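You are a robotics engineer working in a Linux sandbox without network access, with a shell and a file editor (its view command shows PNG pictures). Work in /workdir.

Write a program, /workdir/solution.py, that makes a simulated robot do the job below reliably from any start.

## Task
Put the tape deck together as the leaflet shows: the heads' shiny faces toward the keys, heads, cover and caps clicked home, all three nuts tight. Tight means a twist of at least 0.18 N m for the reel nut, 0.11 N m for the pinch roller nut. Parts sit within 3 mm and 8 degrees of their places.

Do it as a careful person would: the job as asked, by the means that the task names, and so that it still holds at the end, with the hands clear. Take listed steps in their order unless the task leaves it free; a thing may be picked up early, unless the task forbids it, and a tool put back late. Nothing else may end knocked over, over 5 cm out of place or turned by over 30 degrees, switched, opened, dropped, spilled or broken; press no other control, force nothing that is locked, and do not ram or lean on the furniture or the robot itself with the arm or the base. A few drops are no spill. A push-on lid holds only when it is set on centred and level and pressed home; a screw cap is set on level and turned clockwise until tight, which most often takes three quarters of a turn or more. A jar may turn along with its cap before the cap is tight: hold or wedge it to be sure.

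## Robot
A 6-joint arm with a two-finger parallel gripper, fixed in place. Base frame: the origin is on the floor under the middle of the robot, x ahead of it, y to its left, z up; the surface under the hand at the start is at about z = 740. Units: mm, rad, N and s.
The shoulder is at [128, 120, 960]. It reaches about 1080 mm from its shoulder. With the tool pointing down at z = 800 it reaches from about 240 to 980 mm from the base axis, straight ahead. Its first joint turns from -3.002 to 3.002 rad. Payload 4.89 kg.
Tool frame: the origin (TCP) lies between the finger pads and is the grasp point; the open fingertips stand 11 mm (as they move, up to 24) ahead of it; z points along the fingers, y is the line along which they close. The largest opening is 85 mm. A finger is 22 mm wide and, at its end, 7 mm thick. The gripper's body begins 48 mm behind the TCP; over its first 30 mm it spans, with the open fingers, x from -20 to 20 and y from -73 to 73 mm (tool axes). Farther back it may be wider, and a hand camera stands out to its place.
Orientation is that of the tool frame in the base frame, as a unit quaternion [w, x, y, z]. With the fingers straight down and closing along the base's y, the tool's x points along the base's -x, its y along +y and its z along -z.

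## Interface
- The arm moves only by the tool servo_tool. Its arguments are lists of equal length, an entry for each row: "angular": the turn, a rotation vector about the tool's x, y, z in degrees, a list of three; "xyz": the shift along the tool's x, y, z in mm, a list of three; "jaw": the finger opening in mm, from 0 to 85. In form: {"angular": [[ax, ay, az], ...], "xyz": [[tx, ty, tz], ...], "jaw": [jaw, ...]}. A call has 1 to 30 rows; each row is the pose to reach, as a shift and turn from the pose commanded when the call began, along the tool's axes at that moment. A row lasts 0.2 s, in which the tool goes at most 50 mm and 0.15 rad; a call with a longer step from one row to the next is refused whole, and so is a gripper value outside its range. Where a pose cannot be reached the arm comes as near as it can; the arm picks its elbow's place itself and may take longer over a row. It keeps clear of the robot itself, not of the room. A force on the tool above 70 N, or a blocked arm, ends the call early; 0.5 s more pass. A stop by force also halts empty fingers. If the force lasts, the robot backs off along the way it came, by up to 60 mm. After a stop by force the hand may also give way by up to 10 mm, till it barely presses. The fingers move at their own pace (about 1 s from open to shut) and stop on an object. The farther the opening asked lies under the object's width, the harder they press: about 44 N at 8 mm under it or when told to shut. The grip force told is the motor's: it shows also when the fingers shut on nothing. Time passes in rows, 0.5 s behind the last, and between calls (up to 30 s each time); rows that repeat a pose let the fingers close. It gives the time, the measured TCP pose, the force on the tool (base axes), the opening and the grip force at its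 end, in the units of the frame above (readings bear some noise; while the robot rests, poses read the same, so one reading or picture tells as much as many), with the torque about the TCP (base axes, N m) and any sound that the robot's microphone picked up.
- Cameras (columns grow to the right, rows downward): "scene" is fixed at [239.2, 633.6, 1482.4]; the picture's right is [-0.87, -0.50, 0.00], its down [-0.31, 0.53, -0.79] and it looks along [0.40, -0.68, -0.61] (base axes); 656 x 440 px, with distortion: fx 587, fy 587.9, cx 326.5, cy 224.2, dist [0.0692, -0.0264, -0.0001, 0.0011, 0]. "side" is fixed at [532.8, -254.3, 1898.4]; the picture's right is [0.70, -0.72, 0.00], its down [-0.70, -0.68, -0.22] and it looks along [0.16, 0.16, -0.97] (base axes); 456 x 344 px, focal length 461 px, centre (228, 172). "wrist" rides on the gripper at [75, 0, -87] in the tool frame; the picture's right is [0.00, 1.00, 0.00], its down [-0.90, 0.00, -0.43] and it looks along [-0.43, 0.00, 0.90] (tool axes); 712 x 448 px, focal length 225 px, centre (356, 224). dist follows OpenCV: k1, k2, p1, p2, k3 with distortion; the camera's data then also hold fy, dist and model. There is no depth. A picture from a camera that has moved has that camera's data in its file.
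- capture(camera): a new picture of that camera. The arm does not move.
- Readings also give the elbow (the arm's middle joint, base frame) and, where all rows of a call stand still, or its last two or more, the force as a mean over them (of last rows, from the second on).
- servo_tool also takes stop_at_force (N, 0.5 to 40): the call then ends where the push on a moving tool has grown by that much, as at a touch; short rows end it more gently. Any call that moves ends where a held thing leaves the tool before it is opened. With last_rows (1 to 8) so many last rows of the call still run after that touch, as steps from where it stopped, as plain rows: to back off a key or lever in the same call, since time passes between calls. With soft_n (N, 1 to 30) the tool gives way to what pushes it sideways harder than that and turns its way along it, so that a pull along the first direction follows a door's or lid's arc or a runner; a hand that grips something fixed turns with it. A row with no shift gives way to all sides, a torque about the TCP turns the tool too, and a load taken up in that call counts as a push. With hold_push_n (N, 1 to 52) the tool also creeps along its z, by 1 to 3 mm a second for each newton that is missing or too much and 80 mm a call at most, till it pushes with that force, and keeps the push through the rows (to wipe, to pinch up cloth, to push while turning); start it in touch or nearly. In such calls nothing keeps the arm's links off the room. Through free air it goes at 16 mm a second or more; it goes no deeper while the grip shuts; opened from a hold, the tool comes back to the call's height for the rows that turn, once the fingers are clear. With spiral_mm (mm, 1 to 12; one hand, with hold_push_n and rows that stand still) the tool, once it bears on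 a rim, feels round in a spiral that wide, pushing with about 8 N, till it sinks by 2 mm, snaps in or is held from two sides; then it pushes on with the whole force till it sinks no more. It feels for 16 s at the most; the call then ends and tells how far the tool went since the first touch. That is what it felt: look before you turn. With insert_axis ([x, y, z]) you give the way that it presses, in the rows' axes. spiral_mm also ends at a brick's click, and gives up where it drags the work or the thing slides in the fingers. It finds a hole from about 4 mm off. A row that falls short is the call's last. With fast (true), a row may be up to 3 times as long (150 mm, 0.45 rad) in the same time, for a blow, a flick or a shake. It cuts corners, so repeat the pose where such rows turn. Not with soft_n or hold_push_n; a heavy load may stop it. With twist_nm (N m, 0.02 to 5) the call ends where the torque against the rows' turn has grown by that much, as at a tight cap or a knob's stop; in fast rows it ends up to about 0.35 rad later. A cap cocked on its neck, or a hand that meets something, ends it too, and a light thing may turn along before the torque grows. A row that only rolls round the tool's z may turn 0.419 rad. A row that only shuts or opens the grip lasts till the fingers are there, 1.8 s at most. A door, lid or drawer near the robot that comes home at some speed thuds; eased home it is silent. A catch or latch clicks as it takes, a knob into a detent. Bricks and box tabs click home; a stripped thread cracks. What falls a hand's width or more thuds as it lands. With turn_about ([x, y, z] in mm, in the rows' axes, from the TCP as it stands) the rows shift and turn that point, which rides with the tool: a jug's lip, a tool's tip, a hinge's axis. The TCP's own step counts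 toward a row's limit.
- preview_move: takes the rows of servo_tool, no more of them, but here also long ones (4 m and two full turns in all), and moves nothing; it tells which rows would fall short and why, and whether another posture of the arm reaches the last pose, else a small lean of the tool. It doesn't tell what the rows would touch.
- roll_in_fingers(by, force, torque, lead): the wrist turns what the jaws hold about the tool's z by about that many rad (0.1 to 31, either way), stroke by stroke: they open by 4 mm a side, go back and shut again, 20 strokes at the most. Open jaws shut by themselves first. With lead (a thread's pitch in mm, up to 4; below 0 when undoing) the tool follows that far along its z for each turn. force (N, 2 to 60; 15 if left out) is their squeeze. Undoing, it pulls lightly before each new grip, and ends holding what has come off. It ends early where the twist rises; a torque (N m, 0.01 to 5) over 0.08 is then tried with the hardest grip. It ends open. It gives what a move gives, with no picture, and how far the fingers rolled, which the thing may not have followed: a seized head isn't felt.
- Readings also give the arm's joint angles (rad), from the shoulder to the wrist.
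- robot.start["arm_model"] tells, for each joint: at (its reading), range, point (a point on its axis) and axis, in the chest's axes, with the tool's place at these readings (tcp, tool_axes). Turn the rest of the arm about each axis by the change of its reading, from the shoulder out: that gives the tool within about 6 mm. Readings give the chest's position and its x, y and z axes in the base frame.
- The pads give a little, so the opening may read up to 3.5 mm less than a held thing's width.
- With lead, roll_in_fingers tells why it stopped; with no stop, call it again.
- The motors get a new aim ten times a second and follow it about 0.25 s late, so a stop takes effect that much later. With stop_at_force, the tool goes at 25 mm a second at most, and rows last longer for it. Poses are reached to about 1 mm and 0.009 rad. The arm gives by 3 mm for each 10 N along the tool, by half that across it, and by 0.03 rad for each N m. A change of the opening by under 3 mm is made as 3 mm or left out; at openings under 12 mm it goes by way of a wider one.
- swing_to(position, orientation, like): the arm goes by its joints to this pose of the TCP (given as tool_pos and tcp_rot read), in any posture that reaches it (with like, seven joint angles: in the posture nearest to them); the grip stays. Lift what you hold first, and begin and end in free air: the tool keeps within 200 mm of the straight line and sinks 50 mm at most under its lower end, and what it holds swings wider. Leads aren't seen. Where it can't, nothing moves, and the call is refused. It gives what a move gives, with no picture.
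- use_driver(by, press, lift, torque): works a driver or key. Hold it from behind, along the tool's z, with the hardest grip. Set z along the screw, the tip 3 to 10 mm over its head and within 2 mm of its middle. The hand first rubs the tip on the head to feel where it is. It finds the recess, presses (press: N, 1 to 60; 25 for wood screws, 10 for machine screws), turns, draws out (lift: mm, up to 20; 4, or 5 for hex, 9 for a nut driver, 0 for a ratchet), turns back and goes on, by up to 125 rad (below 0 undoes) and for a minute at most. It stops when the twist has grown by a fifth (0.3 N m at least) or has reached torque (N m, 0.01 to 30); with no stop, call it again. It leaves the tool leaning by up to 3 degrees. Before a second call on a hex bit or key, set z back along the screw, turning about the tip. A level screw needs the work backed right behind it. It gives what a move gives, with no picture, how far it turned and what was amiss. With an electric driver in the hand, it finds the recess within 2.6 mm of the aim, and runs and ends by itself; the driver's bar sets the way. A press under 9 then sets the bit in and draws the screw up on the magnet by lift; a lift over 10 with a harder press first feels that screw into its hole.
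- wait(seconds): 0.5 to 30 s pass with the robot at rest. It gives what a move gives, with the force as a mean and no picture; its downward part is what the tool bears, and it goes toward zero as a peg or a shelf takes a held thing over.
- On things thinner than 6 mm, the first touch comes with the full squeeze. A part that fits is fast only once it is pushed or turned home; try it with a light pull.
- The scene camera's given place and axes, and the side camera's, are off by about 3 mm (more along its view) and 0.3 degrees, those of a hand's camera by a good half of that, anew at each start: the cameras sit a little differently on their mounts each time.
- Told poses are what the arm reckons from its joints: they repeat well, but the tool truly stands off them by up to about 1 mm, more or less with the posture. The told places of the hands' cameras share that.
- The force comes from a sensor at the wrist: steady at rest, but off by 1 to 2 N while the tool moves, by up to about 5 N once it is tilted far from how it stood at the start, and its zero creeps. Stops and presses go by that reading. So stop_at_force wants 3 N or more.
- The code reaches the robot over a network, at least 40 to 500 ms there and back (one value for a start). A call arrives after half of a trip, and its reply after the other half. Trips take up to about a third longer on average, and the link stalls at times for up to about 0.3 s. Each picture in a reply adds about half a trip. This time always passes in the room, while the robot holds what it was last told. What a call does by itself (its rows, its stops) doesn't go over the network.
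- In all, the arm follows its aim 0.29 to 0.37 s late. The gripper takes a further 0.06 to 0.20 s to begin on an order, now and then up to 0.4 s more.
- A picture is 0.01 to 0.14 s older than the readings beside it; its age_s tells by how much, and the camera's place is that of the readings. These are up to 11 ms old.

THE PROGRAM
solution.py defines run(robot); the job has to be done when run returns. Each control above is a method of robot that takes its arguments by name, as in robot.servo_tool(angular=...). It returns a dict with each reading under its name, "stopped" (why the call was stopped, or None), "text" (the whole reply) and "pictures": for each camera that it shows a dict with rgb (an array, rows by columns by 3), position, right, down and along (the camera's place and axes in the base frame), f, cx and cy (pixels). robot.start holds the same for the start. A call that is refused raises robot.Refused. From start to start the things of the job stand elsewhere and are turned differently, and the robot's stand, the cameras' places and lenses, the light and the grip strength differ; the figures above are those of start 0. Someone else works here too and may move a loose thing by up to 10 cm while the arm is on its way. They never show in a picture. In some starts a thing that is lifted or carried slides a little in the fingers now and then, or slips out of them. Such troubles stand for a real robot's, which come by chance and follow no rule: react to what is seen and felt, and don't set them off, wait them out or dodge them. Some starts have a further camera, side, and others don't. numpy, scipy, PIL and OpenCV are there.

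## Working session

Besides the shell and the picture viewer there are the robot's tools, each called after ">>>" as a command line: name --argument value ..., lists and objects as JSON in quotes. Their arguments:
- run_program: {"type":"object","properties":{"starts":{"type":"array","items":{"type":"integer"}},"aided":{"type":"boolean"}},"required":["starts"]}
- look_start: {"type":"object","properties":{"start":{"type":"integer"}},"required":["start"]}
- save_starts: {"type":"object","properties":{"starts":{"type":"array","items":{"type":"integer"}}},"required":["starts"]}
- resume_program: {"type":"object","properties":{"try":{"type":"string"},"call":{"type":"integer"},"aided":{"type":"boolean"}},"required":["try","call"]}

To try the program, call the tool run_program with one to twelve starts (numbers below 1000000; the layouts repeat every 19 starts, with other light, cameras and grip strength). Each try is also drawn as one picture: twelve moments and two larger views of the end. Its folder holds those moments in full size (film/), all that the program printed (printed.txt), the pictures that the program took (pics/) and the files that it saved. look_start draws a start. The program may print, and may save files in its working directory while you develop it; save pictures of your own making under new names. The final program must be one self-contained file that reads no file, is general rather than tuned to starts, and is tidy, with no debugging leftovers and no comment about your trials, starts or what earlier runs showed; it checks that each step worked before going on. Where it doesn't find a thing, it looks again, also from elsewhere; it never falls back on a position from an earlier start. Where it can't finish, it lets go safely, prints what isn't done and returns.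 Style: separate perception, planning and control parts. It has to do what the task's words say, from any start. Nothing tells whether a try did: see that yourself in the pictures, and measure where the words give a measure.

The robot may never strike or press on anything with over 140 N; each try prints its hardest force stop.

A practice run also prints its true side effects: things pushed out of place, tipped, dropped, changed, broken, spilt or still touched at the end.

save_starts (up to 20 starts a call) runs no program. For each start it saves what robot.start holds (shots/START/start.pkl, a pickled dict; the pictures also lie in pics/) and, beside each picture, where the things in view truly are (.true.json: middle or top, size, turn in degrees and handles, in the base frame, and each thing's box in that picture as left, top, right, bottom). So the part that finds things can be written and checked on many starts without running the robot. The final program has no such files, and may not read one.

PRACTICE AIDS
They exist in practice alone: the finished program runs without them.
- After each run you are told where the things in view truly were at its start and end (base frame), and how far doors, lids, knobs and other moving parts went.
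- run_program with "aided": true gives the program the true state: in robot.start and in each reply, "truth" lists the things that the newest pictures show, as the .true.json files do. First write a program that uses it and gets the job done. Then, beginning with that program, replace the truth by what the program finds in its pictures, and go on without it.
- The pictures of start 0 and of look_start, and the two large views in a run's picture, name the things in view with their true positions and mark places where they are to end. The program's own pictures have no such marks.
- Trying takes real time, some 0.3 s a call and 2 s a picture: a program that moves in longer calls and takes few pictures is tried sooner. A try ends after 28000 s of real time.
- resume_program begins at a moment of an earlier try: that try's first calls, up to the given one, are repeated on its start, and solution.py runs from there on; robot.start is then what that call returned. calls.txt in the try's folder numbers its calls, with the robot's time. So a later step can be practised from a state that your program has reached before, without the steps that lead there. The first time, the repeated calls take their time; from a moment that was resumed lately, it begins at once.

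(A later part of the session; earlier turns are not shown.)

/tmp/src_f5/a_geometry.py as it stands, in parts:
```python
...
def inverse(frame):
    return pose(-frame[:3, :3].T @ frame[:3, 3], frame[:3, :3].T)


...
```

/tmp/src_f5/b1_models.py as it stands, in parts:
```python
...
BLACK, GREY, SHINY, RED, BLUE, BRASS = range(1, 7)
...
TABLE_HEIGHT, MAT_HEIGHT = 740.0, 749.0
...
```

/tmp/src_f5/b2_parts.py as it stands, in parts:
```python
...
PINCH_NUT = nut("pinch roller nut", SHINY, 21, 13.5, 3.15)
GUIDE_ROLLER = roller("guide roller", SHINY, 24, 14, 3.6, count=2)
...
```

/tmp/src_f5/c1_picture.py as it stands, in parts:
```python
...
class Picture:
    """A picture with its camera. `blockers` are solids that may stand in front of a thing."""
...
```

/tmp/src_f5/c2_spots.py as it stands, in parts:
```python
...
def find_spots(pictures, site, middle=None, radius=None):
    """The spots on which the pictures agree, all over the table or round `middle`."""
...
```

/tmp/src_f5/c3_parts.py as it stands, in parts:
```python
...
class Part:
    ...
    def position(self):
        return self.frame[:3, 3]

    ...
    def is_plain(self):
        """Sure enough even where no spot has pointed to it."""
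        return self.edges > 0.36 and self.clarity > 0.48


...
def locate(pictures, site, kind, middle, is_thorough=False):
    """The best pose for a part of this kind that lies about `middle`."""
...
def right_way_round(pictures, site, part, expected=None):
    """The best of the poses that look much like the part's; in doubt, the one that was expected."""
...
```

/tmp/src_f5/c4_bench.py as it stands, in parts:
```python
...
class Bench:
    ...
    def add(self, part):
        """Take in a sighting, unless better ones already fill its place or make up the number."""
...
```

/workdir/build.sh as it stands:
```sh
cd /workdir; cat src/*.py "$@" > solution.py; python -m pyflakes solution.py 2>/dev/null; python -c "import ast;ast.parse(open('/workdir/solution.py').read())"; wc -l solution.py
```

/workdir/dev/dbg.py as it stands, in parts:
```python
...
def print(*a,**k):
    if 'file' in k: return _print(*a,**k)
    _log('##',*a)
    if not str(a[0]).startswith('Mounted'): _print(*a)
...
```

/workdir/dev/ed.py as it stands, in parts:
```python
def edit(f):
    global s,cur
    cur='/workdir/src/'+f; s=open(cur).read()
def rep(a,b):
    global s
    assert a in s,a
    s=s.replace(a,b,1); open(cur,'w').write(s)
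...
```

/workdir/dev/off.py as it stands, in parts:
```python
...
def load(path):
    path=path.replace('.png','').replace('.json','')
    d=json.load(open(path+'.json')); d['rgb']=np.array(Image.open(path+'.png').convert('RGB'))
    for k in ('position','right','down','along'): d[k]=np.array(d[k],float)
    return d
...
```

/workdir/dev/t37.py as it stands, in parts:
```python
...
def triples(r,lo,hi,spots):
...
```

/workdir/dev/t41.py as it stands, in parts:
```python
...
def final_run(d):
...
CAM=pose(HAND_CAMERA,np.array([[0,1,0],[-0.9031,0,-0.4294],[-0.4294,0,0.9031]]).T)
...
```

```bash
cd /workdir; grep -n "is_plain" src/*.py; python3 - <<'E'
exec(open('dev/ed.py').read())
edit('c3_parts.py')
rep('''        """Sure enough even where no spot has pointed to it."""
        return self.edges > 0.36 and self.clarity > 0.48
''','''        """Sure enough even where no spot has pointed to it. Bright metal may mirror the colour of the ground."""
        mirrors_ground = self.kind.colour == SHINY and self.position[2] < MAT_HEIGHT + 30
        return self.edges > 0.36 and self.clarity > (0.2 if mirrors_ground and self.edges > 0.42 else 0.48)
''')
E
cat > dev/t60.py <<'E'
exec(open('/workdir/dev/t41.py').read().split("if __name__")[0])
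exec(open('/workdir/dev/t37.py').read().split("if __name__")[0].split('\n',1)[1])
t0=time.time()
for name in sys.argv[1:]:
    site,pic=final_run(name); d=f'/workdir/runs/{name}'; ns=[int(os.path.basename(f)[:3]) for f in sorted(glob.glob(d+'/pics/*wrist.png'))[1:]][:75]
    class r: log=[(Picture(load(f'{d}/pics/{n:03d}_wrist.png')).told@inverse(CAM),) for n in ns]
    spots=find_spots([pic(n) for n in ns[4:16]],site); seen=set()
    for c,tri in triples(r,17,len(ns),spots):
        sp=min(spots,key=lambda q:np.linalg.norm(q.middle-c))
        if np.linalg.norm(sp.middle-c)>25 or id(sp) in seen or time.time()-t0>100: continue
        seen.add(id(sp)); ps=[pic(ns[i-1]) for i in tri]; out=[]
        for k in (GUIDE_ROLLER,PINCH_NUT):
            p=right_way_round(ps,site,locate(ps,site,k,sp.middle,True))
            old=p.edges>0.36 and p.clarity>0.48
            out.append(f'{k.name[:7]} e{p.edges:.2f} cl{p.clarity:.2f} {"NEW" if p.is_plain and not old else "old" if old else "-"}')
        print(name[-4:],sp.middle[:2].round().tolist(),round(sp.radius),out,flush=True)
E
(python3 dev/t60.py 029_start1030 027_start1011 >/tmp/a.txt 2>&1 & python3 dev/t60.py 027_start1009 027_start1014 > /tmp/b.txt 2>&1; wait); cat /tmp/a.txt /tmp/b.txt
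```

```text
src/c3_parts.py:128:    def is_plain(self):
src/d1_space.py:73:    is_plain = np.linalg.norm(twist) < 0.3 and abs(rolls[1] - rolls[0]) < 180
src/d1_space.py:77:        if is_plain:
src/e2_scout.py:90:        is_there = part.is_plain and not any(overlap(part, other) for other in self.bench.mounted.values())
1030 [680.0, -446.0] 13 ['guide r e0.71 cl1.16 old', 'pinch r e0.31 cl0.42 -']
1030 [655.0, -331.0] 62 ['guide r e0.26 cl-0.02 -', 'pinch r e0.25 cl0.00 -']
1030 [709.0, -401.0] 17 ['guide r e0.15 cl-0.37 -', 'pinch r e0.22 cl-0.13 -']
1030 [746.0, -276.0] 19 ['guide r e0.24 cl-0.05 -', 'pinch r e0.26 cl0.07 -']
1030 [784.0, -205.0] 10 ['guide r e0.23 cl-0.12 -', 'pinch r e0.22 cl-0.03 -']
1030 [911.0, -341.0] 65 ['guide r e0.13 cl0.09 -', 'pinch r e0.11 cl0.09 -']
1030 [595.0, -130.0] 30 ['guide r e0.13 cl0.07 -', 'pinch r e0.07 cl-0.05 -']
1030 [597.0, 120.0] 15 ['guide r e0.30 cl-0.08 -', 'pinch r e0.33 cl0.09 -']
1030 [544.0, 211.0] 10 ['guide r e0.20 cl-0.13 -', 'pinch r e0.25 cl0.08 -']
1030 [596.0, 191.0] 12 ['guide r e0.25 cl0.18 -', 'pinch r e0.32 cl0.42 -']
1030 [639.0, 139.0] 10 ['guide r e0.32 cl-0.04 -', 'pinch r e0.29 cl0.05 -']
1030 [679.0, 158.0] 15 ['guide r e0.23 cl-0.08 -', 'pinch r e0.37 cl0.25 -']
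1030 [818.0, 203.0] 28 ['guide r e0.12 cl-0.23 -', 'pinch r e0.13 cl-0.20 -']
1030 [915.0, 302.0] 67 ['guide r e0.10 cl-0.41 -', 'pinch r e0.10 cl-0.46 -']
1030 [806.0, 326.0] 16 ['guide r e0.22 cl-0.05 -', 'pinch r e0.20 cl-0.11 -']
1030 [660.0, 387.0] 12 ['guide r e0.48 cl0.41 NEW', 'pinch r e0.23 cl-0.03 -']
1030 [800.0, -591.0] 123 ['guide r e0.10 cl-0.46 -', 'pinch r e0.16 cl-0.28 -']
1030 [750.0, -649.0] 17 ['guide r e0.23 cl-0.21 -', 'pinch r e0.24 cl-0.05 -']
1011 [678.0, -447.0] 14 ['guide r e0.67 cl1.09 old', 'pinch r e0.33 cl0.44 -']
1011 [657.0, -326.0] 62 ['guide r e0.25 cl-0.01 -', 'pinch r e0.23 cl0.06 -']
1011 [745.0, -276.0] 18 ['guide r e0.32 cl0.19 -', 'pinch r e0.25 cl0.00 -']
1011 [708.0, -402.0] 17 ['guide r e0.29 cl0.25 -', 'pinch r e0.27 cl0.22 -']
1011 [783.0, -580.0] 8 ['guide r e0.16 cl-0.38 -', 'pinch r e0.10 cl-0.40 -']
1011 [748.0, -649.0] 15 ['guide r e0.25 cl-0.23 -', 'pinch r e0.29 cl-0.00 -']
1011 [912.0, -342.0] 66 ['guide r e0.13 cl0.01 -', 'pinch r e0.15 cl-0.08 -']
1011 [784.0, -206.0] 9 ['guide r e0.20 cl-0.24 -', 'pinch r e0.22 cl-0.06 -']
1011 [594.0, -131.0] 29 ['guide r e0.12 cl0.04 -', 'pinch r e0.09 cl-0.06 -']
1011 [598.0, 120.0] 15 ['guide r e0.30 cl-0.06 -', 'pinch r e0.32 cl0.03 -']
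1011 [543.0, 211.0] 10 ['guide r e0.19 cl-0.17 -', 'pinch r e0.23 cl0.02 -']
1011 [595.0, 192.0] 12 ['guide r e0.23 cl0.22 -', 'pinch r e0.19 cl0.24 -']
1011 [638.0, 140.0] 10 ['guide r e0.26 cl-0.16 -', 'pinch r e0.30 cl0.09 -']
1011 [687.0, 155.0] 23 ['guide r e0.24 cl-0.10 -', 'pinch r e0.39 cl0.36 -']
1011 [818.0, 203.0] 28 ['guide r e0.11 cl-0.21 -', 'pinch r e0.15 cl-0.12 -']
1011 [914.0, 302.0] 67 ['guide r e0.10 cl-0.42 -', 'pinch r e0.07 cl-0.49 -']
1011 [806.0, 328.0] 17 ['guide r e0.22 cl-0.04 -', 'pinch r e0.21 cl-0.02 -']
1011 [983.0, 302.0] 16 ['guide r e0.18 cl-0.28 -', 'pinch r e0.26 cl-0.04 -']
1011 [872.0, 144.0] 31 ['guide r e0.09 cl-0.50 -', 'pinch r e0.13 cl-0.35 -']
1009 [595.0, -290.0] 15 ['guide r e0.25 cl0.05 -', 'pinch r e0.26 cl0.15 -']
1009 [603.0, -247.0] 24 ['guide r e0.32 cl-0.09 -', 'pinch r e0.28 cl0.11 -']
1009 [647.0, -330.0] 13 ['guide r e0.64 cl1.06 old', 'pinch r e0.36 cl0.44 -']
1009 [631.0, -147.0] 10 ['guide r e0.30 cl-0.09 -', 'pinch r e0.28 cl-0.03 -']
1009 [767.0, -140.0] 31 ['guide r e0.13 cl-0.13 -', 'pinch r e0.12 cl-0.18 -']
1009 [756.0, -265.0] 16 ['guide r e0.23 cl-0.09 -', 'pinch r e0.19 cl-0.09 -']
1009 [862.0, -262.0] 10 ['guide r e0.23 cl-0.13 -', 'pinch r e0.20 cl-0.12 -']
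1009 [860.0, -243.0] 66 ['guide r e0.09 cl-0.44 -', 'pinch r e0.10 cl-0.41 -']
1009 [700.0, -547.0] 19 ['guide r e0.21 cl-0.27 -', 'pinch r e0.25 cl-0.05 -']
1009 [550.0, -141.0] 61 ['guide r e0.23 cl0.04 -', 'pinch r e0.31 cl0.24 -']
1009 [603.0, -27.0] 18 ['guide r e0.23 cl-0.08 -', 'pinch r e0.35 cl0.25 -']
1009 [491.0, 29.0] 15 ['guide r e0.24 cl0.31 -', 'pinch r e0.58 cl0.93 old']
1009 [615.0, 298.0] 11 ['guide r e0.25 cl-0.16 -', 'pinch r e0.26 cl0.03 -']
1009 [670.0, 356.0] 12 ['guide r e0.14 cl-0.30 -', 'pinch r e0.19 cl-0.13 -']
1009 [664.0, 287.0] 17 ['guide r e0.27 cl0.29 -', 'pinch r e0.27 cl0.45 -']
1009 [768.0, 302.0] 28 ['guide r e0.16 cl-0.25 -', 'pinch r e0.13 cl-0.27 -']
1009 [870.0, 402.0] 73 ['guide r e0.14 cl-0.32 -', 'pinch r e0.07 cl-0.47 -']
1009 [754.0, 427.0] 19 ['guide r e0.22 cl-0.09 -', 'pinch r e0.24 cl-0.03 -']
1009 [688.0, 537.0] 13 ['guide r e0.59 cl0.94 old', 'pinch r e0.32 cl0.39 -']
1014 [755.0, 207.0] 22 ['guide r e0.28 cl0.26 -', 'pinch r e0.26 cl0.18 -']
1014 [725.0, 329.0] 10 ['guide r e0.22 cl-0.13 -', 'pinch r e0.28 cl0.06 -']
1014 [714.0, 442.0] 28 ['guide r e0.11 cl-0.21 -', 'pinch r e0.13 cl-0.18 -']
1014 [853.0, 439.0] 67 ['guide r e0.07 cl0.03 -', 'pinch r e0.08 cl-0.00 -']
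1014 [764.0, 291.0] 14 ['guide r e0.66 cl1.13 old', 'pinch r e0.29 cl0.43 -']
1014 [601.0, 250.0] 67 ['guide r e0.15 cl-0.14 -', 'pinch r e0.24 cl0.08 -']
1014 [489.0, 304.0] 17 ['guide r e0.23 cl-0.09 -', 'pinch r e0.25 cl-0.05 -']
1014 [479.0, 369.0] 12 ['guide r e0.27 cl0.34 -', 'pinch r e0.61 cl1.01 old']
1014 [283.0, 547.0] 11 ['guide r e0.20 cl-0.16 -', 'pinch r e0.24 cl0.02 -']
1014 [283.0, 657.0] 18 ['guide r e0.28 cl-0.12 -', 'pinch r e0.28 cl-0.01 -']
1014 [242.0, 702.0] 12 ['guide r e0.22 cl-0.22 -', 'pinch r e0.26 cl-0.09 -']
1014 [300.0, 619.0] 15 ['guide r e0.35 cl0.10 -', 'pinch r e0.29 cl0.10 -']
1014 [343.0, 640.0] 16 ['guide r e0.27 cl0.33 -', 'pinch r e0.34 cl0.51 -']
1014 [399.0, 756.0] 28 ['guide r e0.13 cl-0.34 -', 'pinch r e0.15 cl-0.24 -']
1014 [398.0, 895.0] 68 ['guide r e0.11 cl-0.42 -', 'pinch r e0.15 cl-0.24 -']
1014 [304.0, 836.0] 17 ['guide r e0.19 cl-0.11 -', 'pinch r e0.21 cl-0.04 -']
1014 [446.0, 941.0] 22 ['guide r e0.23 cl-0.18 -', 'pinch r e0.23 cl-0.03 -']
1014 [125.0, 560.0] 13 ['guide r e0.63 cl0.97 old', 'pinch r e0.25 cl0.24 -']
1014 [954.0, 106.0] 15 ['guide r e0.25 cl-0.26 -', 'pinch r e0.27 cl-0.04 -']
```

```bash
cd /workdir; sh build.sh; awk 'length>120' solution.py; python3 -c "import solution; print('ok')"; diff /tmp/final_v5.py solution.py; cp solution.py /tmp/final_v6.py
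```

```text
2453 solution.py
ok
1070,1071c1070,1072
<         """Sure enough even where no spot has pointed to it."""
<         return self.edges > 0.36 and self.clarity > 0.48
---
>         """Sure enough even where no spot has pointed to it. Bright metal may mirror the colour of the ground."""
>         mirrors_ground = self.kind.colour == SHINY and self.position[2] < MAT_HEIGHT + 30
>         return self.edges > 0.36 and self.clarity > (0.2 if mirrors_ground and self.edges > 0.42 else 0.48)
```

>>> run_program --starts '[1038,1039,1040,1049]'

```text
start 1038: the program ran to its end; ended at 1829 s after 644 calls; force stops 0; side effects: none; picture: runs/030_start1038/film.png
truly, at the start (base frame, mm): reel platter middle [717.0, 202.0, 754.0], turned -90.0 degrees; supply reel middle [813.0, 302.0, 755.0], turned -90.0 degrees; guide roller middle [639.0, 439.0, 747.0], turned -39.0 degrees; reel platter middle [717.0, -242.0, 754.0], turned -90.0 degrees; take-up reel middle [892.0, -334.0, 754.0], turned 91.0 degrees; guide roller middle [536.0, -309.0, 752.0], turned 165.0 degrees; capstan sleeve middle [550.0, 325.0, 759.0], turned 101.0 degrees; pinch roller middle [505.0, -63.0, 746.0], turned -67.0 degrees; reel nut middle [703.0, 325.0, 757.0], turned -90.0 degrees; roller cap middle [457.0, 136.0, 746.0], turned -168.0 degrees; reel nut middle [443.0, -369.0, 748.0], turned -160.0 degrees; roller cap middle [597.0, -210.0, 755.0], turned 84.0 degrees; erase head middle [529.0, 296.0, 748.0], turned -169.0 degrees; record head middle [621.0, 300.0, 757.0], turned -90.0 degrees; playback head middle [589.0, 163.0, 757.0], turned 26.0 degrees; head cover middle [585.0, -310.0, 767.0], turned -90.0 degrees
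truly, at the end (base frame, mm): reel platter middle [737.0, 52.0, 815.0], turned 137.0 degrees; supply reel middle [737.0, 52.0, 826.0], turned -90.0 degrees; guide roller middle [635.0, 106.0, 817.0], turned 121.0 degrees; reel platter middle [737.0, -92.0, 815.0], turned 48.0 degrees; take-up reel middle [737.0, -91.0, 826.0], turned -90.0 degrees; guide roller middle [635.0, -146.0, 817.0], turned -107.0 degrees; capstan sleeve middle [639.0, -86.0, 820.0], turned 157.0 degrees; pinch roller middle [613.0, -94.0, 816.0], turned -39.0 degrees; reel nut middle [737.0, 52.0, 840.0], turned 131.0 degrees; roller cap middle [635.0, 106.0, 831.0], turned 73.0 degrees; reel nut middle [737.0, -92.0, 840.0], turned 101.0 degrees; roller cap middle [635.0, -146.0, 831.0], turned -106.0 degrees; erase head middle [632.0, 29.0, 823.0], turned -90.0 degrees; record head middle [632.0, 0.0, 822.0], turned -90.0 degrees; playback head middle [632.0, -28.0, 823.0], turned -90.0 degrees; head cover middle [632.0, 0.0, 826.0], turned -90.0 degrees
Mounted: erase head
Mounted: record head
Mounted: playback head
Mounted: head cover
Mounted: capstan sleeve
Mounted: pinch roller
Mounted: pinch roller nut
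Again: the guide roller left the fingers
Mounted: left guide roller
Mounted: right guide roller
Mounted: left roller cap
Mounted: right roller cap
Mounted: left reel platter
Mounted: right reel platter
Mounted: supply reel
Mounted: take-up reel
Mounted: left reel nut
Mounted: right reel nut
The tape deck is together.

start 1039: the program ran to its end; ended at 2046 s after 677 calls; force stops 0; side effects: none; picture: runs/030_start1039/film.png
truly, at the start (base frame, mm): reel platter middle [767.0, 252.0, 754.0], turned -90.0 degrees; supply reel middle [863.0, 352.0, 755.0], turned -90.0 degrees; guide roller middle [604.0, 388.0, 756.0], turned 100.0 degrees; reel platter middle [767.0, -192.0, 754.0], turned -90.0 degrees; take-up reel middle [863.0, -292.0, 755.0], turned -90.0 degrees; guide roller middle [571.0, -71.0, 747.0], turned 139.0 degrees; capstan sleeve middle [496.0, 310.0, 750.0], turned 88.0 degrees; pinch roller middle [586.0, -352.0, 751.0], turned 122.0 degrees; reel nut middle [753.0, 375.0, 757.0], turned -90.0 degrees; roller cap middle [655.0, 208.0, 755.0], turned -148.0 degrees; reel nut middle [518.0, -148.0, 748.0], turned 94.0 degrees; roller cap middle [674.0, -397.0, 746.0], turned -175.0 degrees; erase head middle [543.0, 361.0, 748.0], turned -46.0 degrees; record head middle [554.0, 161.0, 748.0], turned -135.0 degrees; playback head middle [594.0, 216.0, 757.0], turned 168.0 degrees; head cover middle [581.0, -252.0, 756.0], turned 94.0 degrees
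truly, at the end (base frame, mm): reel platter middle [787.0, 101.0, 815.0], turned 128.0 degrees; supply reel middle [786.0, 102.0, 826.0], turned 90.0 degrees; guide roller middle [685.0, -96.0, 817.0], turned -108.0 degrees; reel platter middle [787.0, -43.0, 815.0], turned 104.0 degrees; take-up reel middle [787.0, -42.0, 826.0], turned -91.0 degrees; guide roller middle [685.0, 155.0, 817.0], turned 49.0 degrees; capstan sleeve middle [689.0, -36.0, 820.0], turned 147.0 degrees; pinch roller middle [663.0, -44.0, 816.0], turned -41.0 degrees; reel nut middle [787.0, 102.0, 840.0], turned 163.0 degrees; roller cap middle [685.0, 156.0, 831.0], turned -144.0 degrees; reel nut middle [787.0, -42.0, 840.0], turned -10.0 degrees; roller cap middle [685.0, -96.0, 831.0], turned -27.0 degrees; erase head middle [682.0, 77.0, 822.0], turned -90.0 degrees; record head middle [682.0, 49.0, 822.0], turned -90.0 degrees; playback head middle [682.0, 21.0, 822.0], turned -90.0 degrees; head cover middle [682.0, 50.0, 826.0], turned 90.0 degrees
Mounted: erase head
Again: the record head has moved
Mounted: record head
Mounted: playback head
Mounted: head cover
Mounted: capstan sleeve
Mounted: pinch roller
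Mounted: pinch roller nut
Mounted: left guide roller
Mounted: right guide roller
Mounted: left roller cap
Mounted: right roller cap
Mounted: left reel platter
Mounted: right reel platter
Mounted: supply reel
Mounted: take-up reel
Mounted: left reel nut
Mounted: right reel nut
The tape deck is together.

start 1040: the program ran to its end; ended at 1746 s after 627 calls; force stops 0; side effects: none; picture: runs/030_start1040/film.png
truly, at the start (base frame, mm): reel platter middle [767.0, 152.0, 754.0], turned -90.0 degrees; supply reel middle [863.0, 252.0, 755.0], turned -90.0 degrees; guide roller middle [495.0, 305.0, 747.0], turned 72.0 degrees; reel platter middle [767.0, -292.0, 754.0], turned -90.0 degrees; take-up reel middle [863.0, -392.0, 755.0], turned -90.0 degrees; guide roller middle [657.0, -337.0, 756.0], turned -53.0 degrees; capstan sleeve middle [587.0, 190.0, 750.0], turned 61.0 degrees; pinch roller middle [628.0, -276.0, 755.0], turned -65.0 degrees; reel nut middle [753.0, 275.0, 757.0], turned -90.0 degrees; roller cap middle [511.0, 113.0, 746.0], turned -162.0 degrees; reel nut middle [649.0, -458.0, 757.0], turned 156.0 degrees; roller cap middle [588.0, -386.0, 750.0], turned 7.0 degrees; erase head middle [556.0, 169.0, 748.0], turned -154.0 degrees; record head middle [550.0, 205.0, 748.0], turned 180.0 degrees; playback head middle [537.0, 239.0, 748.0], turned -156.0 degrees; head cover middle [557.0, -199.0, 755.0], turned -107.0 degrees
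truly, at the end (base frame, mm): reel platter middle [788.0, 2.0, 815.0], turned 95.0 degrees; supply reel middle [788.0, 2.0, 826.0], turned -90.0 degrees; guide roller middle [685.0, 56.0, 817.0], turned -50.0 degrees; reel platter middle [787.0, -143.0, 815.0], turned 116.0 degrees; take-up reel middle [788.0, -142.0, 826.0], turned -94.0 degrees; guide roller middle [685.0, -196.0, 817.0], turned 36.0 degrees; capstan sleeve middle [690.0, -136.0, 820.0], turned 139.0 degrees; pinch roller middle [664.0, -144.0, 816.0], turned -139.0 degrees; reel nut middle [788.0, 2.0, 840.0], turned 133.0 degrees; roller cap middle [686.0, 56.0, 831.0], turned 79.0 degrees; reel nut middle [787.0, -142.0, 840.0], turned 10.0 degrees; roller cap middle [685.0, -196.0, 831.0], turned 93.0 degrees; erase head middle [682.0, -23.0, 822.0], turned -90.0 degrees; record head middle [682.0, -50.0, 822.0], turned -90.0 degrees; playback head middle [682.0, -78.0, 822.0], turned -90.0 degrees; head cover middle [682.0, -50.0, 826.0], turned -90.0 degrees
Mounted: erase head
Mounted: record head
Mounted: playback head
Mounted: head cover
Mounted: capstan sleeve
Mounted: pinch roller
Mounted: pinch roller nut
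Mounted: left guide roller
Mounted: right guide roller
Mounted: left roller cap
Mounted: right roller cap
Mounted: left reel platter
Mounted: right reel platter
Mounted: supply reel
Mounted: take-up reel
Mounted: left reel nut
Mounted: right reel nut
The tape deck is together.

start 1049: the program ran to its end; ended at 1982 s after 695 calls; force stops 0; side effects: none; picture: runs/030_start1049/film.png
truly, at the start (base frame, mm): reel platter middle [817.0, 202.0, 754.0], turned -90.0 degrees; supply reel middle [913.0, 302.0, 755.0], turned -90.0 degrees; guide roller middle [654.0, 387.0, 752.0], turned 171.0 degrees; reel platter middle [594.0, -131.0, 745.0], turned -28.0 degrees; take-up reel middle [913.0, -342.0, 755.0], turned -90.0 degrees; guide roller middle [677.0, -446.0, 747.0], turned -109.0 degrees; capstan sleeve middle [636.0, 139.0, 750.0], turned -117.0 degrees; pinch roller middle [745.0, -275.0, 755.0], turned -90.0 degrees; reel nut middle [803.0, 325.0, 757.0], turned -90.0 degrees; roller cap middle [543.0, 210.0, 746.0], turned 90.0 degrees; reel nut middle [707.0, -400.0, 757.0], turned 87.0 degrees; roller cap middle [784.0, -206.0, 755.0], turned 87.0 degrees; erase head middle [598.0, 190.0, 748.0], turned -40.0 degrees; record head middle [597.0, 123.0, 748.0], turned 49.0 degrees; playback head middle [674.0, 160.0, 757.0], turned 151.0 degrees; head cover middle [655.0, -328.0, 761.0], turned -25.0 degrees
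truly, at the end (base frame, mm): reel platter middle [837.0, 52.0, 815.0], turned 46.0 degrees; supply reel middle [837.0, 52.0, 826.0], turned 90.0 degrees; guide roller middle [735.0, 106.0, 817.0], turned -151.0 degrees; reel platter middle [837.0, -91.0, 815.0], turned 93.0 degrees; take-up reel middle [837.0, -91.0, 826.0], turned -90.0 degrees; guide roller middle [734.0, -146.0, 817.0], turned 56.0 degrees; capstan sleeve middle [738.0, -86.0, 820.0], turned -51.0 degrees; pinch roller middle [712.0, -93.0, 816.0], turned -91.0 degrees; reel nut middle [837.0, 52.0, 840.0], turned 121.0 degrees; roller cap middle [735.0, 106.0, 831.0], turned -121.0 degrees; reel nut middle [837.0, -92.0, 840.0], turned -105.0 degrees; roller cap middle [734.0, -146.0, 831.0], turned -93.0 degrees; erase head middle [732.0, 28.0, 822.0], turned -90.0 degrees; record head middle [732.0, 0.0, 822.0], turned -90.0 degrees; playback head middle [732.0, -28.0, 822.0], turned -90.0 degrees; head cover middle [732.0, 0.0, 826.0], turned 90.0 degrees
Mounted: erase head
Mounted: record head
Mounted: playback head
Mounted: head cover
Mounted: capstan sleeve
Mounted: pinch roller
Mounted: pinch roller nut
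Mounted: left guide roller
Mounted: right guide roller
Mounted: left roller cap
Mounted: right roller cap
Mounted: left reel platter
Mounted: right reel platter
Mounted: supply reel
Mounted: take-up reel
Mounted: left reel nut
Mounted: right reel nut
The tape deck is together.
```

```bash
cd /workdir; md5sum solution.py /tmp/final_v6.py runs/030_start1049/solution.py; grep -h "left the fingers" runs/029_start103[2-7]/printed.txt runs/030_*/printed.txt | wc -l
```

```text
1cfab2d52079ef18c9f3084f0c75a6fd  solution.py
1cfab2d52079ef18c9f3084f0c75a6fd  /tmp/final_v6.py
1cfab2d52079ef18c9f3084f0c75a6fd  runs/030_start1049/solution.py
4
```

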